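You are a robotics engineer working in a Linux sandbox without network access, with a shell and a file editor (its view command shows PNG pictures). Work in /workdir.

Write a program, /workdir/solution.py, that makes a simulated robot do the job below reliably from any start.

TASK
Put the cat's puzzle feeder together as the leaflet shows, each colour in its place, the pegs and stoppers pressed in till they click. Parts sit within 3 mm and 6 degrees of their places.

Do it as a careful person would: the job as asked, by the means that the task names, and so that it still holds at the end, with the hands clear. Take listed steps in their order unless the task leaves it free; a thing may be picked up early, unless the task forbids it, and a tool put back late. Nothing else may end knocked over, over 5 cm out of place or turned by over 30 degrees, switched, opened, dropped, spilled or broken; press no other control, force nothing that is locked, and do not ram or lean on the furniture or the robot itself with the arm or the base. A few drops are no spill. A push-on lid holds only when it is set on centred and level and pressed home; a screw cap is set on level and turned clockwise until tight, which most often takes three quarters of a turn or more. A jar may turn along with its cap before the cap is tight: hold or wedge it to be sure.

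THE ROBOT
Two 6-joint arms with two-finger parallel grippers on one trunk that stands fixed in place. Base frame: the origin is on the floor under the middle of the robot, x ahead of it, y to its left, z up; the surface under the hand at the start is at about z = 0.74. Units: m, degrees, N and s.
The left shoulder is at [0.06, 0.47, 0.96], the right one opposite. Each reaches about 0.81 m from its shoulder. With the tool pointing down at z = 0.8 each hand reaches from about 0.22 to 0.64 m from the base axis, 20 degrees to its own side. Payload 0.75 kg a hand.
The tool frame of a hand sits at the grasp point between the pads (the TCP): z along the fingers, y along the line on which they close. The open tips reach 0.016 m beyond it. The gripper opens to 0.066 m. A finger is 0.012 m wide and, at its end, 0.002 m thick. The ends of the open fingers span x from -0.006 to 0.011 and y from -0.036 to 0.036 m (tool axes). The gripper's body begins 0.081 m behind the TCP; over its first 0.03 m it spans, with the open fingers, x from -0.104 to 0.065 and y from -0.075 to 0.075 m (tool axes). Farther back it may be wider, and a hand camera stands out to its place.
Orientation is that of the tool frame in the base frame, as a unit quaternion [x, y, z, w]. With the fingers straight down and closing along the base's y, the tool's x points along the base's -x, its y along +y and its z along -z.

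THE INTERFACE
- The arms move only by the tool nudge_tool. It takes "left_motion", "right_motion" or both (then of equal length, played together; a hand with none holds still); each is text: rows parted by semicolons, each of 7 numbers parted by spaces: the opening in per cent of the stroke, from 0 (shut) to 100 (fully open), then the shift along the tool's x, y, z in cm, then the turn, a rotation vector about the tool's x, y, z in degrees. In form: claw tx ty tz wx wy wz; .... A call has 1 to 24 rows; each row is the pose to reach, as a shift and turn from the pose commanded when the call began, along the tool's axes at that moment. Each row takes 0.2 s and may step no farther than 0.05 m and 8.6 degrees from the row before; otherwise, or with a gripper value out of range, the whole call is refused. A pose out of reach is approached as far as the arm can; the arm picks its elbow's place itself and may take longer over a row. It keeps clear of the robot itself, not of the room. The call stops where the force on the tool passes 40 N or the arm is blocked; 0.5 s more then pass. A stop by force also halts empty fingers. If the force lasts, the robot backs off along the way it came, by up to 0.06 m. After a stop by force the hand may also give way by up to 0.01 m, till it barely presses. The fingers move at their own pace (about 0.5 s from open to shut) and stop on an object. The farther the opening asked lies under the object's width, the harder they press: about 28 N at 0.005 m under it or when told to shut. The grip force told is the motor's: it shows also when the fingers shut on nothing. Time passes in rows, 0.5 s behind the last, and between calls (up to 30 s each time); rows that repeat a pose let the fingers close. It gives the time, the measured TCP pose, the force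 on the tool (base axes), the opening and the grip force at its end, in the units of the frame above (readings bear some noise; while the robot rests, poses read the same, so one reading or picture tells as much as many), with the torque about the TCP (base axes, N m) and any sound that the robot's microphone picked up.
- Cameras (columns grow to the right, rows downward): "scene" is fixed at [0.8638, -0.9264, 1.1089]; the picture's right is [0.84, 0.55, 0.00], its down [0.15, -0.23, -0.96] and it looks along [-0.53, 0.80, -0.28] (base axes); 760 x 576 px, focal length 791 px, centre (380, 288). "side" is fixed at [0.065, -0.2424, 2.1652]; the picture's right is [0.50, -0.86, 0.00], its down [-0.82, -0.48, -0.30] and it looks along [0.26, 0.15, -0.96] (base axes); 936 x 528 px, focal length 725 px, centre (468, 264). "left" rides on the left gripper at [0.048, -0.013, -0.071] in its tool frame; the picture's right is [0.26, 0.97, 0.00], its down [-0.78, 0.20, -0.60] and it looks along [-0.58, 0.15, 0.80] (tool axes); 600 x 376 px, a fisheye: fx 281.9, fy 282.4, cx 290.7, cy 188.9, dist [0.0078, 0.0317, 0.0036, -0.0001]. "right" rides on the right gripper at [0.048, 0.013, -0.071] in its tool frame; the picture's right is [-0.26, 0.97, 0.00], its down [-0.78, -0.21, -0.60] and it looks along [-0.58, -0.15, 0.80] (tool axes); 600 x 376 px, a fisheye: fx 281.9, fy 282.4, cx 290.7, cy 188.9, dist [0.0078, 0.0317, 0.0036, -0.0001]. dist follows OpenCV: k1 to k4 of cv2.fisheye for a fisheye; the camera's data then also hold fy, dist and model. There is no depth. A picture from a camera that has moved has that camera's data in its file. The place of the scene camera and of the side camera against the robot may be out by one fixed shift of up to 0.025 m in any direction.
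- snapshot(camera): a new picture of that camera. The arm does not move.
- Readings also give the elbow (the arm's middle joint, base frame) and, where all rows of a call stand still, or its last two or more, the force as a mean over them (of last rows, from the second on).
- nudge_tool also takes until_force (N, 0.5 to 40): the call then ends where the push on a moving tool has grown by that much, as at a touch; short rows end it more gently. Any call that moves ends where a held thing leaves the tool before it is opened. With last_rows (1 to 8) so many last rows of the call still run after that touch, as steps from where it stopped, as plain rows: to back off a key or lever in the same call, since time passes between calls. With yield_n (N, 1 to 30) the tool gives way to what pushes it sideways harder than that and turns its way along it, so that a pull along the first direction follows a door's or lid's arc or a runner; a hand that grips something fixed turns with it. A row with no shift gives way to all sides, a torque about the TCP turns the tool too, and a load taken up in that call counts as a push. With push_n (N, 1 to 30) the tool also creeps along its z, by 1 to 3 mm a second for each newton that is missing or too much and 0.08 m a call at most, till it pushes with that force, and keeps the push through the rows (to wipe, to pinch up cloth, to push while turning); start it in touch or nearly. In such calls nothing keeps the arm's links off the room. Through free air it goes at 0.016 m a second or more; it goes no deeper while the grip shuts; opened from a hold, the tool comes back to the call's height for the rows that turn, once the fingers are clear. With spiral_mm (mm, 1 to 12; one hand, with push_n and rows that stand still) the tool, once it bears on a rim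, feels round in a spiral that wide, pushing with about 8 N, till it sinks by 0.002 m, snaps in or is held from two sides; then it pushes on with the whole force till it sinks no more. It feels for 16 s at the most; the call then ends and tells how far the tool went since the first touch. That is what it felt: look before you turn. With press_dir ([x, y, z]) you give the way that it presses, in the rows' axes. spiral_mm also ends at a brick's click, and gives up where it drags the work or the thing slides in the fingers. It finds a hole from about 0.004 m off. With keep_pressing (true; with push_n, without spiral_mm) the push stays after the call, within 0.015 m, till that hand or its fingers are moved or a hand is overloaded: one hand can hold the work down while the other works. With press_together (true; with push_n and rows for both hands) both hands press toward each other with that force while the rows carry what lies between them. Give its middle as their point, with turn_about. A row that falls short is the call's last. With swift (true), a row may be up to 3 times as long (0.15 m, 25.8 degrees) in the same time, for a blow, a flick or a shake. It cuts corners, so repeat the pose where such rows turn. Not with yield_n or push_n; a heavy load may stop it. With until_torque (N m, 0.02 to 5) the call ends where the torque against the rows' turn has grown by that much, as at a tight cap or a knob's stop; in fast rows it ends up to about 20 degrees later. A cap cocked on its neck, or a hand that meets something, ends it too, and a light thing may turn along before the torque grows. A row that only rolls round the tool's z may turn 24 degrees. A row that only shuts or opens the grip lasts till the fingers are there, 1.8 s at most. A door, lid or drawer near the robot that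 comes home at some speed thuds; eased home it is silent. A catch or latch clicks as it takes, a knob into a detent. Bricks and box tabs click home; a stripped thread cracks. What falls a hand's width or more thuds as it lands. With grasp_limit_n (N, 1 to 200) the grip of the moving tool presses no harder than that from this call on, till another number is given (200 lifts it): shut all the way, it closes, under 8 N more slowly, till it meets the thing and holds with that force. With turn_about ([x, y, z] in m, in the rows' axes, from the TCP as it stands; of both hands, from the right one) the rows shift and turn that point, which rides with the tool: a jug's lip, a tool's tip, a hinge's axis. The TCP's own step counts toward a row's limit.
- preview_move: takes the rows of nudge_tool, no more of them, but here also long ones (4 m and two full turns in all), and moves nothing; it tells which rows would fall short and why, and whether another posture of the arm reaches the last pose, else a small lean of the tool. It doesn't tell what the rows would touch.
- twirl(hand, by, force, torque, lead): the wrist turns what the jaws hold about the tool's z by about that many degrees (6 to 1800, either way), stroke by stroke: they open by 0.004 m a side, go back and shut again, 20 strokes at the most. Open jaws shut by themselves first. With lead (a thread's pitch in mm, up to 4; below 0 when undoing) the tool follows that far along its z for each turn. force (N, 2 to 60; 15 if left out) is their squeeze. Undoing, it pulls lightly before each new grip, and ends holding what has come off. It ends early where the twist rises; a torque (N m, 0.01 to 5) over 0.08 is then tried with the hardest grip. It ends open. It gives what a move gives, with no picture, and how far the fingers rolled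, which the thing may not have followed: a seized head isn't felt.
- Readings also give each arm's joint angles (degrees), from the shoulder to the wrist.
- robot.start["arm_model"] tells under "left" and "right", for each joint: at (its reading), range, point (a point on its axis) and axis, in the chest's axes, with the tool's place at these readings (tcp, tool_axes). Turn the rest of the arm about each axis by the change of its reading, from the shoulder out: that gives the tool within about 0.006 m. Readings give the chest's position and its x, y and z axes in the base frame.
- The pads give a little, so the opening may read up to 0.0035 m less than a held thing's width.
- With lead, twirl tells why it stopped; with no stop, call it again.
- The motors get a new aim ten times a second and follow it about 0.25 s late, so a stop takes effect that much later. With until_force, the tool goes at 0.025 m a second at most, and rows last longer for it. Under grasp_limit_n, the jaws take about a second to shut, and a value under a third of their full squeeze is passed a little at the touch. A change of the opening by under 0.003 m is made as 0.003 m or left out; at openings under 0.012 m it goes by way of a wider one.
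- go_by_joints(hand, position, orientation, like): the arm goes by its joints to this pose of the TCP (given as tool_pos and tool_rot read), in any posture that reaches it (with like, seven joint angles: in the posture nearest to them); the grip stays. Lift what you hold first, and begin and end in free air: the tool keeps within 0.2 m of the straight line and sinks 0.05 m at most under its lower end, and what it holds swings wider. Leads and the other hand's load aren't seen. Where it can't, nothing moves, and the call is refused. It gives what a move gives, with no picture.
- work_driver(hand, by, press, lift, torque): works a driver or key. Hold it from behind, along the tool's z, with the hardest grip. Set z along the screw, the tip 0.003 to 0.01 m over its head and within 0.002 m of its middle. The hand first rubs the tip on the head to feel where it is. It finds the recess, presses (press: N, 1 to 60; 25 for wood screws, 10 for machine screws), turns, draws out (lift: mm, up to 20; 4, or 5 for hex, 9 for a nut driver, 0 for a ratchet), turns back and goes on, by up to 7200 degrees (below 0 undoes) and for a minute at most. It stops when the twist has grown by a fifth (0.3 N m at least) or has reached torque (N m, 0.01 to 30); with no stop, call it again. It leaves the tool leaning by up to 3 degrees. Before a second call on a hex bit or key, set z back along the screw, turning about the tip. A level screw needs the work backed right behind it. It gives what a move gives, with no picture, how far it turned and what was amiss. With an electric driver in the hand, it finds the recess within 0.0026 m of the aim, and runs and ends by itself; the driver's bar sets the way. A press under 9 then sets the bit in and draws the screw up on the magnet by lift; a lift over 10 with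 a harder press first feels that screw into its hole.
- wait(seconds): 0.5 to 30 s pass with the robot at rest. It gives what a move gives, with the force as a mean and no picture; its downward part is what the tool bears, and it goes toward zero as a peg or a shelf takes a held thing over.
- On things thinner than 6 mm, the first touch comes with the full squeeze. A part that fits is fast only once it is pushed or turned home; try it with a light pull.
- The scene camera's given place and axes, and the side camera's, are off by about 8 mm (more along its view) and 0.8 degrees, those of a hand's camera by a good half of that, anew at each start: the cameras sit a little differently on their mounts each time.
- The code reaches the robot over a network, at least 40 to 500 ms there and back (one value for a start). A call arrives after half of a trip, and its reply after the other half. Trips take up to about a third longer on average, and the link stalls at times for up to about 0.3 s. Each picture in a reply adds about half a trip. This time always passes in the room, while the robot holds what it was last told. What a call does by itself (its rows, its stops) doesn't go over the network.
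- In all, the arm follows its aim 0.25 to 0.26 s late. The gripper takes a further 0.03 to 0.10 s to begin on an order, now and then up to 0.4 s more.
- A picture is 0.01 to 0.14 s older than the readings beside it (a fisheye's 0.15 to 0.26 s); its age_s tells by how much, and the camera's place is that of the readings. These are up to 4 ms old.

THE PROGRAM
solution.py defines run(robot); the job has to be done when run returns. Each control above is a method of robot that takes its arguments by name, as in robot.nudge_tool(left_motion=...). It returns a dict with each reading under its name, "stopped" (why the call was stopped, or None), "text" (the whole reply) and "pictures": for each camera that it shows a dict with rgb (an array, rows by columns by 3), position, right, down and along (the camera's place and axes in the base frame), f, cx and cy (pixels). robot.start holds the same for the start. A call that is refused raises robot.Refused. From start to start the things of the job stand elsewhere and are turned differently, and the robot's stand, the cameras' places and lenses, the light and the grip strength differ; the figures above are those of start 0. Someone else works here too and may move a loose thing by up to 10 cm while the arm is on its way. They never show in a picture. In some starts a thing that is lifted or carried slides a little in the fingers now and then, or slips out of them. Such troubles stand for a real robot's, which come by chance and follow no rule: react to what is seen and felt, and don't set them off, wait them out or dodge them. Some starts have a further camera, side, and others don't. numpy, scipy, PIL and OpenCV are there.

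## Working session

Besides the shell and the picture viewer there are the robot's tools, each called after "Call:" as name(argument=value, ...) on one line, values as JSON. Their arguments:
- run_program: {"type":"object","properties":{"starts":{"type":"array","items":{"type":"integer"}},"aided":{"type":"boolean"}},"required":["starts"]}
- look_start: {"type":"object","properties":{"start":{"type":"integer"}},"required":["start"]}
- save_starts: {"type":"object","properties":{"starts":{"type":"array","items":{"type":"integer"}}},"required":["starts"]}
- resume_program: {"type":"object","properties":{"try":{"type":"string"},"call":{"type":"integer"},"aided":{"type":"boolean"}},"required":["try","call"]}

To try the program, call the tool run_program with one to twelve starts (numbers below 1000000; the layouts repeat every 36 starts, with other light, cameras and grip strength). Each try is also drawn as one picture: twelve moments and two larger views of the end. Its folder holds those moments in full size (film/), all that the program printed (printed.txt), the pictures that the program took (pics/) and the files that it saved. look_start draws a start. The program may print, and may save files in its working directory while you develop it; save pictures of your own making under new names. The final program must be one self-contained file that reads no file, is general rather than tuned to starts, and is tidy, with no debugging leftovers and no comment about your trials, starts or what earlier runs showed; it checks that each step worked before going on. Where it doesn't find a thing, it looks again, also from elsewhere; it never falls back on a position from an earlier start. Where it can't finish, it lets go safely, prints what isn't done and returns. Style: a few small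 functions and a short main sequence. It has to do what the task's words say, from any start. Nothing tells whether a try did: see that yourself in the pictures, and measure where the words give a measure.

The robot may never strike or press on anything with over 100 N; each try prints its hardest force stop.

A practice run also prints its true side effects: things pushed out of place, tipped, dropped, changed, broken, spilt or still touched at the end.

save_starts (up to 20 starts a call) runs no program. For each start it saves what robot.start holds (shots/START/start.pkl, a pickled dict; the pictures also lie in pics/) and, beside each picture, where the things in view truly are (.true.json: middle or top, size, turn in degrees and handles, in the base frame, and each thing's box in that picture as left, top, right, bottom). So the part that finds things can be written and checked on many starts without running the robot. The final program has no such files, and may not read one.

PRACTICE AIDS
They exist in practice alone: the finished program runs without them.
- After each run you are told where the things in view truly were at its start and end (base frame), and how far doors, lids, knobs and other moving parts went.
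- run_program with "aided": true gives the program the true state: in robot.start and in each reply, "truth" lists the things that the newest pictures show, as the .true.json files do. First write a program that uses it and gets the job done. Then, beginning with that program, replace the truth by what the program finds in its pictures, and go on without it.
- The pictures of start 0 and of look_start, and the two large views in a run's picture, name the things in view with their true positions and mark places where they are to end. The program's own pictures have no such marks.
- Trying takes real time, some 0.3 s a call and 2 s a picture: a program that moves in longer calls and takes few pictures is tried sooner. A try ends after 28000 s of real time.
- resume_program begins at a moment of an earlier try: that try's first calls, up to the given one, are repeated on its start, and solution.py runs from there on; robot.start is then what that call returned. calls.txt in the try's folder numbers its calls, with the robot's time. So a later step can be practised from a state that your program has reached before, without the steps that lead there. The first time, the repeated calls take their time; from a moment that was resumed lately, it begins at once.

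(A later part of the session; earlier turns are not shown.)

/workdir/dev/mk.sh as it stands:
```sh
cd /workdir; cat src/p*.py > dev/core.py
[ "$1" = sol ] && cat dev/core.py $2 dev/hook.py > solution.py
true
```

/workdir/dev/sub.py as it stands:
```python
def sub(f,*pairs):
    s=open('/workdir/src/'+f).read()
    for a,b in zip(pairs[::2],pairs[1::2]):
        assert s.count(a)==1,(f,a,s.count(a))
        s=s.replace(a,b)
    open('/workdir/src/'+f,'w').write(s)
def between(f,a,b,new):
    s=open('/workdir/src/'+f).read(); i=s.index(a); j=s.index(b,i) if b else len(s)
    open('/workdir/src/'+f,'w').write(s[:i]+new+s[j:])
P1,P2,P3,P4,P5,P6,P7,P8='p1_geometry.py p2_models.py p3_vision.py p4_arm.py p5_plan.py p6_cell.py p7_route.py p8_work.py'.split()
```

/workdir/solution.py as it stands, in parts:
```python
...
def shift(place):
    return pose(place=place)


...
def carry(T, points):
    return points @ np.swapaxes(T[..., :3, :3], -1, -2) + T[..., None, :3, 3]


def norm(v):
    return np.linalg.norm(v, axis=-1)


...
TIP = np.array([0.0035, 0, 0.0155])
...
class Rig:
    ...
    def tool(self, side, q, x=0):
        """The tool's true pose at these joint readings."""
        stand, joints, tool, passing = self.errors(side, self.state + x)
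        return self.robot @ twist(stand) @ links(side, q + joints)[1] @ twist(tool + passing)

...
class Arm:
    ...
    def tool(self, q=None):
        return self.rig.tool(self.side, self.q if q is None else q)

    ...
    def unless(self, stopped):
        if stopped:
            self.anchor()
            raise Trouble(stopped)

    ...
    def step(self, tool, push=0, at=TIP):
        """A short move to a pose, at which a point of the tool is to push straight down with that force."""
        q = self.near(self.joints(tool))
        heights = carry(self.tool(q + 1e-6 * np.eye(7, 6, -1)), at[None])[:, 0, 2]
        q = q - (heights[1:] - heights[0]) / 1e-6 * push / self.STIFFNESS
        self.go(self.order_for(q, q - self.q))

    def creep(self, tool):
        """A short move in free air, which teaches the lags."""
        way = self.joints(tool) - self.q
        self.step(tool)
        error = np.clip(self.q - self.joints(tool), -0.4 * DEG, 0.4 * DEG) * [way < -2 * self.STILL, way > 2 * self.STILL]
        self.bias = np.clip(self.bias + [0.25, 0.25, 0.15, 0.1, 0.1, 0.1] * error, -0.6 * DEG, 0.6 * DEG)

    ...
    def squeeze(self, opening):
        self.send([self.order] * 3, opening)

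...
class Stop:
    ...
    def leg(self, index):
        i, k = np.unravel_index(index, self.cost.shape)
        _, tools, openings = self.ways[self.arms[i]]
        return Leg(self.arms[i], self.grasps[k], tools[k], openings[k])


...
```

```bash
cd /workdir; cp -r src dev/src025; sh dev/mk.sh sol dev/extra.py; cat dev/extra.py | head -30; rm -f /tmp/stop; cat src/p8_work.py
```

```text
LIMIT=4500
# ---------------------------------------------------------------- finding

SEARCH_ORDER = [KIT[i] for i in (0, 5, 1, 7, 8, 9, 3, 4, 6, 2)]


def zigzag(us, vs):
    return [(u, v) for i, u in enumerate(us) for v in vs[::(-1) ** i]]


SURVEYS = [(zigzag((-0.13, -0.38), (-0.14, -0.03, 0.08)) + zigzag((0.13, 0.38), (0.08, -0.03, -0.14)), 0.28, 90),
           (zigzag((-0.47, -0.27), (-0.12, 0.12)) + [(0, -0.14), (0, 0.14)] + zigzag((0.27, 0.47), (0.12, -0.12)), 0.22, 45),
           (zigzag((-0.52, -0.34, -0.16), (-0.08, 0.18)) + zigzag((0.16, 0.34, 0.52), (0.18, -0.08)), 0.22, 135)]


def survey(cell, spots, distance, heading=90):
    """Looks at the spots in turn and adds the missing parts that show."""
    for spot in spots:
        view = cell.look_at(np.array([*spot[:2], 0]), distance, heading)
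        cell.views = cell.views[-40:] + ([view] if view else [])
    for view in cell.views:
        cell.rig.register(view, cell.things())
    if not cell.parts:
        cell.find_leaflet()
        for arm in cell.arms:
            cell.balance(arm)
    cell.hints = []
    for kind in filter(cell.lacks, SEARCH_ORDER):
        cell.search(kind, cell.views)
        for view, paint in product(cell.views, kind.paints):
            view.maps.pop(paint, None)


def hunt(cell, enough):
    """Looks round the place where a part was lost and then, till there is enough, all over and closely at faint finds."""
    if cell.lost_at is not None:
        near, cell.lost_at = cell.lost_at, None
        survey(cell, [near - 0.03 * Y, near + 0.05 * Y], 0.24)
    for spots, distance, heading in SURVEYS:
        if not enough():
            survey(cell, spots, distance, heading)
        if cell.hints and not enough():
            survey(cell, cell.hints[:6], 0.17, 180 - heading)
    for part in [part for part in cell.parts if part.score < SURE]:
        make_sure(cell, part)


def offset(kind, A, B):
    """How far apart (m) and how far turned (degrees) two poses of a part are, but for its symmetry."""
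    turn = Rotation.from_matrix((inv(A) @ B @ kind.turns)[:, :3, :3]).magnitude().min()
    tilt = np.arccos(min(1, abs(A[:3, 2] @ B[:3, 2]) if len(kind.turns) > len(ROUND) else A[:3, 2] @ B[:3, 2]))
    return norm(carry(A, kind.shape.middle[None]) - carry(B, kind.shape.middle[None]))[0], (turn if kind.turns is HALF else tilt) / DEG


def within(kind, A, B, far, turned):
    return np.less(offset(kind, A, B), (far, turned)).all()


def laid_flat(cell, kind, T):
    """The pose in which a part would rest squarely on what is under it, if T is near to one."""
    homes = [home for home in cell.homes(kind) if within(kind, home, T, 0.003, 6)]
    ups = np.vstack([Z, -Z, X, -X, Y, -Y] if kind.turns is HALF else [Z, -Z, unit(T[2, :3] * [1, 1, 0])]) @ T[:3, :3].T
    lean, middle = np.cross(ups[ups[:, 2].argmax()], Z), shift(carry(T, kind.shape.middle[None])[0])
    flat = middle @ twist([0, 0, 0, *lean]) @ inv(middle) @ T
    rim = carry(flat, kind.shape.points)
    rise = homes[0][2, 3] - flat[2, 3] if homes else (cell.terrain()(rim) - rim[:, 2]).max()
    return shift(rise * Z) @ flat if norm(lean) < 0.4 and abs(rise) < 0.004 else None


def in_hole(cell, part):
    return any(within(part.kind, cell.rig.base @ goal, part.pose, 0.015, 25) for goal in part.kind.goals)


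def recheck(cell, part, views):
    """The best fit of a resting part in fresh views: at its pose, at others near it, or cocked on the rim of its hole."""
    kind = part.kind
    cell.parts.remove(part)
    best = cell.weigh(kind, part.pose, views, (2, 2, 1, 50, 50, 70), (3.5, 2.5, 1.5))
    if best.score < 0.75:
        masks = [cell.unexplained(view) for view in views]
        others = [cell.weigh(kind, T, views) for paint in kind.paints for T in cell.guesses(kind, paint, part.centre, views, masks, cell.terrain())]
        if in_hole(cell, part):
            others.append(cell.weigh(kind, shift(kind.entry / 2 * Z) @ part.pose, views, (1.5, 1.5, 4, 120, 120, 20), (5, 3.5, 2.5, 1.5)))
        best = max([best] + cell.apart(others),
                   key=lambda one: (one.score + 0.08 * (one is best)) / (1 + spill(kind.paints[0], kind.shape, one.pose, views, masks)))
    if kind.turns is HALF and end_for_end(kind.shape, best.pose, part.pose, 10, views, cell.hiding()):
        best = cell.weigh(kind, best.pose @ kind.shape.flip, views, (1, 1, 1, 20, 20, 20), ())
    flat = laid_flat(cell, kind, best.pose)
    if flat is not None:
        flat = cell.weigh(kind, flat, views, (1, 1, 0.08, 1.5, 1.5, 30), ())
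        best = flat if flat.score > best.score - 0.08 else best
    cell.parts.append(part)
    return best


def make_sure(cell, part, views=(), least=LIKELY, leeway=(0.008, 20)):
    """Rechecks a part in these views and, if it shows faintly or elsewhere there, from two more sides.
    Returns whether it lies as expected. One that doesn't show is forgotten."""
    def expected(find):
        return within(part.kind, part.pose, find.pose, *leeway)

    finds = [recheck(cell, part, views)] if views else []
    if not (finds and finds[0].score > LIKELY and expected(finds[0])):
        views = cell.look_twice(part.centre, 0.17, in_hole(cell, part))
        finds += [recheck(cell, part, views)] if views else []
    best = max(finds, key=lambda one: one.score + 0.15 * (expected(one) and one.score > least), default=part)
    if best.score < min(least, part.least):
        forget(cell, part, views)
        raise Trouble(f"the {part.kind.name} isn't where it was")
    in_place, part.pose, part.score = expected(best), best.pose, SURE
    return in_place


def seated(cell, part, views):
    """Whether the views show a part down in its hole. The leeway grows a little once it has been fitted anew."""
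    leeway = (0.01, 10) if part.kind.clicks else np.array([0.0025, 5]) * (1 + 0.3 * min(part.fittings - 1, 2))
    return make_sure(cell, part, views, FAINT, leeway)


def forget(cell, part, views=()):
    cell.parts.remove(part)
    cell.views, cell.lost_at = list(views), part.centre
    cell.blanks.append(part.centre)


# ---------------------------------------------------------------- handling

def check_hold(cell, arm, wary=False):
    """Measures how the held part lies in the fingers: near to how it was taken, unless it has plainly slid.
    Returns how well it matches. A poor match of a long part, or a wary check of any but the smallest, also tries far slides."""
    def measure(T, sigma, blurs=(2.5, 1.5), trust=0.1):
        T, found = fit_pose(kind.shape, T, [bare], np.array(sigma) * 1e-3, tips, lambda _: fingers, blurs=blurs, gap=0.008, trust=trust)
        return found.share, inv(tool) @ T

    if arm.width < 0.002:
        raise Trouble(f"the {arm.held.kind.name} slipped out")
    view, kind, planes = cell.watch(arm), arm.held.kind, faces(FINGER[0]) @ shift(-arm.width / 2 * Y)
    bare, tool, fingers = View(view.picture, arm, False), view.pose @ inv(arm.mount), np.array([planes, planes * [1, -1, 1, 1]]) @ arm.mount
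    bare.pose, tips, before, plane = view.pose, tool @ shift(TIP), tool @ arm.first_grip, SQUARE @ tool[:3, [0, 2, 1]].T
    near, arm.grip = measure(before, (0.7, 0.3, 0.7, 15, 20, 15))
    share, slid = measure(before, (3, 0.5, 3, 40, 150, 40), (6, 4, 2.5, 1.5), 0.02)
    plain = np.clip(near + 0.3, 0.55, 0.65)
    if near < (0.7 if wary else 0.5) and kind.shape.radius > (0.02 if wary else 0.035):
        swings = shift(0.002 * plane) @ (tips @ spin(1, np.arange(-45, 46, 3) * DEG) @ inv(tips) @ before)[:, None]
        sunk = shift(np.outer([0.004, 0.008, 0.012], tool[:3, [0, 2]] @ -tool[2, [0, 2]])) @ before
        far = [measure(T, (1.5, 0.3, 1.5, 15, 50, 15)) for T in (*sunk, *likeliest(kind.shape, kind.paints[0], swings, plane, [view], [view.clear]))]
        share, slid = max([(share, slid)] + [one for one in far if one[0] > plain], key=lambda one: one[0])
    if share > max(near + 0.1, plain if wary else 0.35):
        near, arm.grip, arm.first_grip = share, slid, slid
    if kind.shape in (POST, STOPPER) and end_for_end(kind.shape, tool @ arm.grip, before, 6, [bare], lambda _: fingers):
        arm.grip = arm.first_grip = arm.grip @ kind.shape.flip
        raise Trouble(f"the {kind.name} is the other way round")
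    return near


def follow_part(part, before, tool):
    """The tool's pose for a part that turned out to lie a little otherwise; round parts don't turn it about their axis."""
    middle = shift(part.kind.shape.middle)
    step = untwist(inv(before @ middle) @ part.pose @ middle)
    step[5] *= part.kind.turns is HALF
    return before @ middle @ twist(step) @ inv(before @ middle) @ tool


def close_on(part, leg, tool):
    """Goes in from the stand-off and shuts the fingers. Returns whether they hold the part."""
    arm = leg.arm
    arm.creep(tool @ shift(-0.012 * Z))
    arm.step(tool)
    if norm(arm.tool()[:3, 3] - tool[:3, 3]) > 0.0075:
        part.barred.append(carry(tool, TIP[None])[0])
        arm.unless("something is in the fingers' way")
    arm.squeeze(0)
    arm.grip = arm.first_grip = shift(-(inv(arm.tool()) @ tool @ shift(TIP))[1, 3] * Y) @ inv(arm.tool()) @ part.pose
    if abs(arm.width + 0.001 - leg.grasp.width) < (0.007 if leg.grasp.rough else 0.003) and arm.width > 0.002:
        return True
    arm.let_go(leg.opening)
    return False


def take(cell, part, leg):
    arm, before = leg.arm, part.pose
    stand_off = arm.joints(leg.tool @ shift(-BACK * Z))
    cell.use(arm)
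    cell.travel(arm, stand_off, leg.opening)
    in_place = make_sure(cell, part, [cell.watch(arm)])
    tool = follow_part(part, before, leg.tool)
    if not in_place or gaps(tool[None], np.vstack(hand(leg.opening)), cell.obstacles(part)).min() < -0.0045:
        raise Trouble(f"the {part.kind.name} lies otherwise")
    cell.use(arm)
    if norm(arm.tool()[:3, 3] - arm.tool(stand_off)[:3, 3]) > 0.015:
        cell.travel(arm, stand_off, leg.opening)
        cell.watch(arm)
    if not close_on(part, leg, tool):
        forget(cell, part)
        raise Trouble(f"the fingers missed the {part.kind.name}")
    arm.held, part.least, cell.views = part, min(part.least, FAINT + 0.05), []
    arm.glide(shift(LIFT * Z) @ arm.tool())
    check_hold(cell, arm)


def pass_on(cell, part, first, second, stops):
    """Hands the part over. Returns the taker's leg, which differs from the planned one if the part has slid too far for that."""
    giver, taker, kind = first.arm, second.arm, part.kind
    cell.travel(giver, giver.joints(first.offer))
    check_hold(cell, giver)
    hulls = np.vstack([cell.obstacles(part), giver.hulls() - BERTH / 2])
    second = take_over(cell, kind, part.pose, giver, stops, hulls, second.grasp)[1]
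    if not second:
        raise Trouble(f"the {kind.name} can't be passed on")
    cell.travel(taker, taker.joints(second.tool @ shift(-BACK * Z)), second.opening)
    view, before = cell.look(taker), part.pose
    part.pose = fit_pose(kind.shape, before, [view], np.array([2, 2, 2, 20, 20, 20]) * 1e-3, shift(part.centre),
                         lambda view: giver.hulls() @ view.pose, blurs=(5, 3.5, 2.5, 1.5), gap=0.008, trust=0.1)[0]
    if not close_on(part, second, follow_part(part, before, second.tool)):
        raise Trouble(f"the other hand missed the {kind.name}")
    taker.held = part
    giver.let_go(first.opening)
    cell.park(giver)
    check_hold(cell, taker)
    return second


class Placing:
    """Brings a held part to the best of the stops that its grip allows."""

    def __init__(self, cell, arm, stops):
        kind, hulls = arm.held.kind, cell.obstacles(arm.held)
        stops = [stop.rate([arm], kind, [Grasp(inv(arm.grip), arm.width + 0.002)], hulls) for stop in stops + last_resorts(cell, arm)]
        self.cell, self.arm, self.stop = cell, arm, min(stops, key=lambda stop: stop.cost.min() + stop.rest)
        if np.isinf(self.stop.cost).all():
            raise Trouble(f"the {kind.name} can't be put down")
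        self.leg, depth = self.stop.leg(0), kind.shape.corners @ self.stop.pose[2, :3]
        self.turn, self.foot = inv(self.stop.pose) @ self.leg.tool @ arm.grip, kind.shape.corners[depth < depth.min() + 0.0015].mean(0)
        self.foot = carry(inv(self.turn), self.foot[None])

    def target(self):
        return (self.stop.pose if self.stop.goal is None else self.cell.rig.base @ self.stop.goal) @ self.turn

    def tool(self, height):
        """The tool's pose with the part this high over its place."""
        return shift(height * Z) @ self.target() @ inv(self.arm.grip)

    def height(self):
        return (carry(self.arm.tool() @ self.arm.grip, self.foot) - carry(self.target(), self.foot))[0, 2]

    def is_in(self):
        return self.height() < 0.45 * self.stop.entry

    def press(self, height, forces, done, aside=np.eye(4)):
        """Presses ever harder till it is done. A push aims only a little lower, or the soft arm would swerve."""
        for force in forces:
            if not done():
                level = max(height, self.height() - 0.003) if force else height
                self.arm.step(aside @ self.tool(level), force, carry(self.arm.grip, self.foot)[0])

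    def enter(self, attempt):
        """Lines the part up and lowers it into its hole. Later attempts aim a little aside, or feel for the hole."""
        arm, entry = self.arm, self.stop.entry
        aside = shift(RNG.normal(size=3) * [1, 1, 0] * (0.0006 if attempt > 1 else 0))
        arm.creep(self.tool(entry + 0.009))
        check_hold(self.cell, arm, attempt > 1)
        arm.creep(aside @ self.tool(entry + 0.003))
        arm.step(aside @ self.tool(entry - 0.006))
        self.cell.rig.jolt(2e-4)
        if attempt > 1 and self.height() > entry + 0.004:
            raise Trouble(f"something is in the {arm.held.kind.name}'s way")
        if attempt in (3, 5, 7) and self.height() > entry - 0.003:
            arm.seek()
            self.cell.rig.jolt(0.0015)
        if self.height() < entry - arm.held.kind.lead:
            self.press(-0.001, (4, 8, 13) if arm.held.kind.clicks else (0, 6, 10), self.is_in)
        return self.is_in()

    def click(self):
        """Presses till it clicks, at need again a little to either side."""
        def done():
            return self.cell.link.latched or self.height() < -0.005

        for side in (0, 0.0012, -0.0012):
            aside = shift(side * self.target()[:3, 0])
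            if side and not done():
                self.arm.step(aside @ self.tool(0.006))
            self.press(0, (8, 13, 18, 24), done, aside)

    def lower(self):
        arm, kind, entry = self.arm, self.arm.held.kind, self.stop.entry
        self.cell.travel(arm, arm.joints(self.tool(entry + 0.025)))
        if check_hold(self.cell, arm) < 0.12 and self.stop.goal is not None:
            raise Trouble(f"the {kind.name} lies askew in the fingers")
        if not entry:
            arm.creep(self.tool(0.008))
        elif not any(map(self.enter, range(8))):
            raise Trouble(f"the {kind.name} won't go in")
        if kind.clicks and self.stop.goal is not None:
            self.click()
        else:
            self.press(-0.001, (0, 3) if entry else (0,), lambda: self.height() < 0.0015)
        arm.anchor()


def push_home(cell, part, goal):
    """Presses a part in from above with the shut fingertips. Returns whether it has clicked."""
    top = (0, part.kind.shape.corners[:, 2].max(), 0)
    pokes = pinches(0, 0, STEEP, top) + pinches(0, 0, STEEP, top, turn=ACROSS)
    stop = Stop(cell.rig.base @ goal, part.kind.entry).rate(cell.arms, part.kind, pokes, cell.obstacles(part))
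    if np.isfinite(stop.cost).any():
        leg = stop.leg(stop.cost.argmin())
        cell.use(leg.arm)
        cell.travel(leg.arm, leg.arm.joints(shift(0.035 * Z) @ leg.tool), 0)
        cell.watch(leg.arm)
        leg.arm.creep(shift(0.012 * Z) @ leg.tool)
        for force in (0, 8, 14, 20, 26):
            if not cell.link.latched:
                leg.arm.step(leg.tool, force)
        leg.arm.glide(shift(LIFT * Z) @ leg.tool)
    return cell.link.latched


def put(cell, arm, stops):
    """Puts the held part at one of the stops and checks it there: by its click, or else by sight."""
    part, kind, link, placing = arm.held, arm.held.kind, cell.link, Placing(cell, arm, stops)
    goal, link.latched = placing.stop.goal, False
    try:
        placing.lower()
    except Trouble:
        if not (link.latched and placing.is_in()):
            raise
    part.pose, part.goal = placing.target(), goal if link.latched else None
    arm.let_go(placing.leg.opening)
    if goal is None:
        make_sure(cell, part, [cell.watch(arm)], FAINT if placing.stop.entry else LIKELY, (1, 180))
    elif not link.latched:
        part.goal, part.fittings = None, part.fittings + 1
        if seated(cell, part, [cell.watch(arm)]) and (not kind.clicks or push_home(cell, part, goal)):
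            part.goal = goal


def recover(cell):
    """After trouble: backs both hands off, finds a moved base again and puts down what is still held."""
    for arm in sorted(cell.arms, key=lambda arm: arm.held is not None):
        hulls, part = cell.obstacles(arm.held), arm.held
        if part and arm.width < 0.002:
            arm.held = None
            forget(cell, part)
        if arm.held and part.centre[2] < 0.13:
            arm.glide(shift(0.025 * Z) @ arm.tool())
        elif not arm.held and gaps(arm.tool()[None], np.vstack(hand(arm.width)), hulls).min() < 0.015:
            arm.let_go(max(arm.opening, arm.width + 0.008))
    if cell.stray:
        cell.find_base()
    for arm in cell.arms:
        if arm.held:
            check_hold(cell, arm, True)
            put(cell, arm, chart(cell, arm.held, arm.held.kind.goals[0], arm.held.kind.grasps, cell.obstacles(arm.held))[1:])


def move(cell, part, goal, doubt, aside=False):
    legs, stops = plan(cell, part, goal, doubt, aside)
    take(cell, part, legs[0])
    leg = pass_on(cell, part, *legs, stops) if legs[1:] else legs[0]
    if not aside:
        stops[0].rest = leg.grasp.risk
    put(cell, leg.arm, stops)


def persist(cell, action, done, patience=20):
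    """Repeats an action, with more doubt after each trouble, till it is done. Raises the last trouble if it never is."""
    trouble, troubles = None, 0
    while patience > 0:
        try:
            if trouble:
                recover(cell)
            trouble = None
            if not done():
                action(min(0.4 * troubles, 2))
        except Trouble as new:
            trouble, troubles = new, troubles + 1
        if done() and not trouble:
            return
        patience -= 4 if isinstance(trouble, Missing) else 1
    raise trouble or Trouble("it didn't stay in place")


# ---------------------------------------------------------------- the job

STEPS, SECOND_LOOKS = [[kind] for kind in KIT[:7]] + [KIT[7:]], [KIT[5:6]]


def take_stock(cell):
    """Finds the parts, and puts aside those that would be out of reach by the time of their step."""
    def stuck():
        return [part for part in cell.parts if trapped(cell, part)]

    def settled():
        return cell.parts and cell.lost_at is None and min(part.score for part in cell.parts) >= SURE and not stuck()

    def advance(doubt):
        hunt(cell, lambda: cell.parts and doubt > 0.5 or not any(map(cell.lacks, KIT)))
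        for part in RNG.permutation(stuck())[:1]:
            move(cell, part, part.kind.goals[0], doubt, True)

    persist(cell, lambda _: cell.orient(), lambda: cell.leaflet is not None, 3)
    with suppress(Trouble):
        persist(cell, advance, settled, 12)


def fit_part(cell, kind, goal):
    """Brings a part of the kind to the goal, at need by way of other stops."""
    def advance(doubt):
        hunt(cell, lambda: cell.loose(kind))
        if not cell.loose(kind):
            cell.search(kind, cell.views, FAINT + 0.05)
        if not cell.loose(kind):
            raise Missing(f"no {kind.name} was found")
        move(cell, choose(cell, cell.loose(kind), goal, doubt), goal, doubt)
    persist(cell, advance, lambda: any(part.goal is goal for part in cell.parts))


def hardest_first(cell, goals):
    shoulders = carry(cell.rig.robot, np.array([[0.06, 0.47, 0.96], [0.06, -0.47, 0.96]]))
    return sorted(goals, key=lambda goal: -norm(shoulders - (cell.rig.base @ goal)[:3, 3]).min())


def inspect(cell, kinds):
    """Looks slantwise at the fitted parts of these kinds. Returns whether all are seated; one that isn't counts as loose."""
    def advance(_):
        views = cell.look_twice(np.mean([part.centre for part in parts], 0), 0.19, True)
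        while unchecked:
            part = unchecked.pop()
            cell.things()
            goal, part.goal = part.goal, None
            part.goal = goal if seated(cell, part, views) else None

    parts = [part for part in cell.parts if part.kind in kinds and part.goal is not None]
    unchecked = list(parts)
    with suppress(Trouble):
        persist(cell, advance, lambda: not unchecked, 5)
    return all(part.goal is not None for part in parts)


def do_step(cell, kinds):
    """Fits the parts of one step of the leaflet, and again those that then prove not to be seated."""
    for last in (False, False, False, True):
        for kind in kinds:
            for goal in hardest_first(cell, kind.goals):
                fit_part(cell, kind, goal)
        if kinds[0].clicks or last or inspect(cell, kinds):
            return


def clear_hands(cell):
    """Puts down what is still held and takes both hands away."""
    with suppress(Trouble):
        recover(cell)
    for arm in cell.arms:
        with suppress(Trouble):
            cell.park(arm)


def run(robot):
    cell = Cell(robot)
    try:
        take_stock(cell)
        for kinds in STEPS + SECOND_LOOKS:
            do_step(cell, kinds)
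    except Trouble as trouble:
        fitted = [part.kind for part in cell.parts if part.goal is not None]
        print(f"Stopped: {trouble}. Not done:", ", ".join(kind.name for kind in KIT if fitted.count(kind) < len(kind.goals)))
    clear_hands(cell)
```

```bash
cd /workdir; cat src/p4_arm.py; grep -n "barred" src/*.py
```

```text
# ---------------------------------------------------------------- calibration and motion

class Rig:
    """A Kalman filter over the base's x, y and yaw on the mat and over four errors of each arm, six numbers each:
    those of its stand, of its joints and of its tool, and a passing one that fades as the posture changes."""
    PASSING = np.repeat([0.0012, 0.004], 3)

    def __init__(self):
        self.robot, self.state, self.postures = inv(flat_pose(0.45, 0, -np.pi / 2, MAT_HEIGHT)), np.zeros(51), {}
        self.spread = self.noise(0, [0.03, 0.03, 0.008, 0.008, 0.008, 0.01], [0.08, 0.02, 0.02, 0.08, 0.08, 0.08], np.repeat([0.002, 0.01], 3))

    @staticmethod
    def noise(base, stand=0, joints=0, tool=0):
        arm = [np.broadcast_to(sigma, 6) for sigma in (stand, joints, tool, 0)]
        return np.diag(np.concatenate([base * np.array([1, 1, 5]), *arm, *arm]) ** 2)

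    @staticmethod
    def errors(side, state):
        return np.split(state[..., 3:27] if side > 0 else state[..., 27:], 4, -1)

    @property
    def base(self):
        return flat_pose(*self.state[:3])

    def tool(self, side, q, x=0):
        """The tool's true pose at these joint readings."""
        stand, joints, tool, passing = self.errors(side, self.state + x)
        return self.robot @ twist(stand) @ links(side, q + joints)[1] @ twist(tool + passing)

    def joints(self, side, T):
        """The joint readings at which the tool truly stands at this pose."""
        stand, joints, tool, passing = self.errors(side, self.state)
        return solve_arm(side, inv(self.robot @ twist(stand)) @ T @ inv(twist(tool + passing))) - joints

    def camera(self, view):
        """The view's pose as the filter has it, and how that and the base's pose change with the state."""
        poses = self.tool(view.arm.side, view.q, 1e-6 * np.eye(52, 51, -1)) @ view.arm.mount
        return poses[0], np.vstack([untwist(inv(poses[0]) @ poses[1:]).T / 1e-6, np.eye(3, 51)])

    def jolt(self, base, mat=0):
        """Allows for the base and the mat to have moved by about so much."""
        self.spread = self.spread + self.noise(base, mat * np.array([1, 1, 0, 0, 0, 2]))

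    def fade(self, side, q):
        kept, which = np.ones(51), self.errors(side, np.arange(51))[3]
        kept[which] = 0.98 * np.exp(-norm(q - self.postures.get(side, np.inf)) / (40 * DEG))
        self.state, self.spread, self.postures[side] = kept * self.state, np.outer(kept, kept) * self.spread, q
        self.spread[which, which] += (1 - kept[which] ** 2) * self.PASSING ** 2
        self.jolt(3e-5, 3e-5)

    def gain(self, slopes):
        return np.linalg.solve(slopes @ self.spread @ slopes.T, slopes @ self.spread).T

    def adopt(self, view, base):
        """Takes over the poses that were found for the view and the base."""
        self.state[:3] = planar(base)
        self.fade(view.arm.side, view.q)
        for _ in range(5):
            camera, slopes = self.camera(view)
            self.state = self.state + self.gain(slopes)[:, :6] @ untwist(inv(camera) @ view.pose)

    def register(self, view, blockers):
        """Fits the mat and the base in the view and sets its pose. Returns whether both are where expected, as far as it can tell."""
        def frames(x):
            camera = inv(view.pose @ twist(x[:, :6]))
            return np.stack([camera @ shift(x[:, 9:]), camera @ flat_pose(*(self.state[:3] + x[:, 6:9]).T)], 1)

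        def attempt(spread, wider, blurs):
            prior = block_diag(slopes @ spread @ slopes.T, np.eye(3) * 4e-4 ** 2)
            return fit(frames, targets, wider * prior, blurs, gap=0.016, trust=1 / wider), spread

        self.fade(view.arm.side, view.q)
        view.pose, slopes = self.camera(view)
        targets = [(view, MAT, np.vstack([blockers, BASE.bounds(self.base)]) @ view.pose), (view, BASE, blockers @ view.pose)]
        found, spread = attempt(self.spread, 1, ())
        for moved, least in ((0, 0.5), (0.004, 0.75)):
            if (found.hits < 0.75 * found.counts - 5).any():
                again, doubt = attempt(self.spread + self.noise(moved, [moved / 2] * 2 + [0] * 3 + [moved]), 3, (7, 5, 3.5, 2.5, 1.5))
                if again.share > max(least, found.share + 20 / (found.counts.sum() + 5)):
                    found, spread = again, doubt
        grazing = outside(BASE.bounds(self.base)[:, :12], view.pose[None, :3, 3])[0, 0] > 1.2 * view.pose[2, 3]
        if (found.hits < 0.45 * found.counts - 12)[:1 if grazing else 2].any():
            return False
        self.spread = spread
        gain = self.gain(slopes)
        rest = np.eye(51) - gain @ slopes
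        self.state, self.spread = self.state + gain @ found.x[:9], rest @ spread @ rest.T + gain @ found.spread[:9, :9] @ gain.T
        view.pose = self.camera(view)[0]
        return True


class Link:
    """The robot's controls, with the newest readings and whether the last catch that was heard took hold."""

    def __init__(self, robot):
        self.robot, self.readings, self.latched = robot, robot.start, False

    def __call__(self, control, **arguments):
        try:
            reply = getattr(self.robot, control)(**arguments)
        except self.robot.Refused as refusal:
            raise Trouble(str(refusal))
        self.readings = {**self.readings, **reply}
        for sound in re.findall(r"\b(snap|click|pop)\b", " ".join(re.findall("heard:.*", reply["text"]))):
            self.latched = sound != "pop"
        return reply


class Arm:
    """One arm. Its joints stick and sag, so each order leads its aim by the lag that is to be expected."""
    STIFFNESS = np.array([120, 265, 280, 58, 100, 20])
    STILL = np.radians([0.04, 0.08, 0.08, 0.05, 0.05, 0.1])

    def __init__(self, link, rig, side):
        self.link, self.rig, self.side, self.name = link, rig, side, "left" if side > 0 else "right"
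        self.mount, self.gains, self.opening, self.bias = MOUNTS[side], np.ones(3), STROKE, np.zeros((2, 6))
        self.held = self.grip = self.first_grip = self.order = None

    @property
    def q(self):
        turn = Rotation.from_quat(self.link.readings[self.name + "_tool_rot"]).as_matrix()
        return solve_arm(self.side, pose(turn, self.link.readings[self.name + "_tool_pos"]))

    @property
    def width(self):
        return self.link.readings[self.name + "_grip_width"]

    def tool(self, q=None):
        return self.rig.tool(self.side, self.q if q is None else q)

    def joints(self, tool):
        return self.rig.joints(self.side, tool)

    def hulls(self):
        return hand_hulls(self.tool(), self.width)

    def order_for(self, q, way=0):
        """The order that brings the joints to q when they come along this way."""
        reach = 0.306 * np.sin(q[1] + 0.2) + 0.3 * np.sin(q[1] + q[2])
        falling, rising = self.bias + np.radians([[0.28, 3.8 * reach, 0.9, 0.1, 0.12, 0.3], [-0.28, 0.85 * reach, 0.1, -0.12, -0.06, -0.26]])
        return q - (rising + falling + (rising - falling) * np.clip(way / self.STILL, -1, 1)) / 2

    def jump(self, order):
        """Gives the joints one order, which lands more exactly than rows do, and lets the arm come to rest."""
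        T = links(self.side, order)[1]
        reply = self.link("go_by_joints", hand=self.name, position=T[:3, 3].tolist(),
                          orientation=Rotation.from_matrix(T[:3, :3]).as_quat().tolist(), like=np.insert(order / DEG, 2, 0).tolist())
        self.order = order
        self.link("wait", seconds=0.5)
        return reply["stopped"]

    def go(self, order):
        """Jumps to the order or, where that is refused, as it is near the other hand, goes there by rows."""
        try:
            stopped = self.jump(order)
        except Trouble:
            stopped = self.send([order] * 2)
        self.unless(stopped)

    def anchor(self):
        """Gives the arm a known order for where it stands, since rows count from the last order."""
        self.order = self.order_for(self.q)
        with suppress(Trouble):
            self.jump(self.order)

    def unless(self, stopped):
        if stopped:
            self.anchor()
            raise Trouble(stopped)

    def nudge(self, openings, rows, **options):
        rows = np.c_[np.clip(100 * openings / STROKE, 0, 100), rows * np.repeat([100, 1 / DEG], 3)]
        text = ";".join(" ".join(f"{v:.4f}" for v in row) for row in rows)
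        return self.link("nudge_tool", **{self.name + "_motion": text}, **options)["stopped"]

    def send(self, orders, opening=None):
        """Plays joint orders as rows, adding rows where a step is too long. The opening changes half way."""
        before, self.opening, path = self.opening, self.opening if opening is None else opening, [self.order]
        for order in orders:
            poses = links(self.side, np.linspace(path[-1], order, 9))[1]
            steps = untwist(inv(poses[:-1]) @ poses[1:]) * 8
            rows = 1 + int(max(norm(steps[:, :3]).max() / 0.044, norm(steps[:, 3:]).max() / (7.8 * DEG)))
            path += list(np.linspace(path[-1], order, rows + 1)[1:])
        path, openings = np.array(path), np.where(np.arange(len(path)) < 0.4 * (len(path) - 2), before, self.opening)
        for some in np.array_split(np.arange(1, len(path)), 1 + (len(path) - 2) // 24):
            stopped = self.nudge(openings[some], untwist(inv(links(self.side, self.order)[1]) @ links(self.side, path[some])[1]))
            self.order = path[some[-1]]
            self.unless(stopped or abs(self.q - self.order).max() > 8 * DEG and "the arm fell short")

    def follow(self, path, opening=None):
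        """Moves through joint readings, after taking up the joints' play."""
        path = [self.q, *path]
        ways = np.diff(path, axis=0)
        orders = [self.order_for(q, way) for q, way in zip(path, [ways[0], *ways])]
        self.send(orders + orders[-1:], opening)

    def glide(self, tool):
        """Moves the tool in a straight line."""
        start = self.tool()
        self.follow(self.near(self.joints(start @ twist(np.linspace(0, 1, 4)[1:, None] * untwist(inv(start) @ tool)))))

    def near(self, q):
        if abs(q - self.q).max() > 60 * DEG:
            raise Trouble("the arm can't go straight there")
        return q

    def step(self, tool, push=0, at=TIP):
        """A short move to a pose, at which a point of the tool is to push straight down with that force."""
        q = self.near(self.joints(tool))
        heights = carry(self.tool(q + 1e-6 * np.eye(7, 6, -1)), at[None])[:, 0, 2]
        q = q - (heights[1:] - heights[0]) / 1e-6 * push / self.STIFFNESS
        self.go(self.order_for(q, q - self.q))

    def creep(self, tool):
        """A short move in free air, which teaches the lags."""
        way = self.joints(tool) - self.q
        self.step(tool)
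        error = np.clip(self.q - self.joints(tool), -0.4 * DEG, 0.4 * DEG) * [way < -2 * self.STILL, way > 2 * self.STILL]
        self.bias = np.clip(self.bias + [0.25, 0.25, 0.15, 0.1, 0.1, 0.1] * error, -0.6 * DEG, 0.6 * DEG)

    def seek(self):
        """Feels round for the hole under the held part."""
        here, below = links(self.side, self.joints(shift([0 * Z, -0.01 * Z]) @ self.tool()))[1]
        way = unit((below - here)[:3, 3] @ links(self.side, self.order)[1][:3, :3])
        self.nudge(np.full(2, self.opening), np.zeros((2, 6)), push_n=4, spiral_mm=4, press_dir=way.tolist())
        self.anchor()

    def squeeze(self, opening):
        self.send([self.order] * 3, opening)

    def let_go(self, opening):
        self.held = None
        self.squeeze(opening)
        self.glide(self.tool() @ shift(-BACK * Z))


src/p5_plan.py:23:    """A part that was found. It counts as seen with a score of least or more; barred lists where the tips couldn't get to it."""
src/p5_plan.py:30:    barred: list = field(default_factory=list)
src/p7_route.py:154:    here.cost += doubt * RNG.exponential(size=here.cost.shape) + 3 * sum(norm(tips - spot) < 0.005 for spot in part.barred)
src/p8_work.py:169:        part.barred.append(carry(tool, TIP[None])[0])
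```

```bash
cd /workdir/dev; cat > e.py <<'EOF'
from sub import *
sub(P8, '''    arm = leg.arm
    arm.creep(tool @ shift(-0.012 * Z))
    arm.step(tool)
    if norm(arm.tool()[:3, 3] - tool[:3, 3]) > 0.0075:
        part.barred.append(carry(tool, TIP[None])[0])
        arm.unless("something is in the fingers' way")
    arm.squeeze(0)
''', '''    arm = leg.arm
    part.barred.append(carry(tool, TIP[None])[0])
    arm.creep(tool @ shift(-0.012 * Z))
    arm.step(tool)
    arm.unless(norm(arm.tool()[:3, 3] - tool[:3, 3]) > 0.0075 and "something is in the fingers' way")
    arm.squeeze(0)
    part.barred.pop()
''')
EOF
python e.py; cd ..; rm -rf dev/src025; cp -r src dev/src025; sh dev/mk.sh sol dev/extra.py; python -c "import ast;ast.parse(open('solution.py').read())"; grep -n "def close_on" -A16 solution.py | head -40
```

```text
1532:def close_on(part, leg, tool):
1533-    """Goes in from the stand-off and shuts the fingers. Returns whether they hold the part."""
1534-    arm = leg.arm
1535-    part.barred.append(carry(tool, TIP[None])[0])
1536-    arm.creep(tool @ shift(-0.012 * Z))
1537-    arm.step(tool)
1538-    arm.unless(norm(arm.tool()[:3, 3] - tool[:3, 3]) > 0.0075 and "something is in the fingers' way")
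1539-    arm.squeeze(0)
1540-    part.barred.pop()
1541-    arm.grip = arm.first_grip = shift(-(inv(arm.tool()) @ tool @ shift(TIP))[1, 3] * Y) @ inv(arm.tool()) @ part.pose
1542-    if abs(arm.width + 0.001 - leg.grasp.width) < (0.007 if leg.grasp.rough else 0.003) and arm.width > 0.002:
1543-        return True
1544-    arm.let_go(leg.opening)
1545-    return False
1546-
1547-
1548-def take(cell, part, leg):
```

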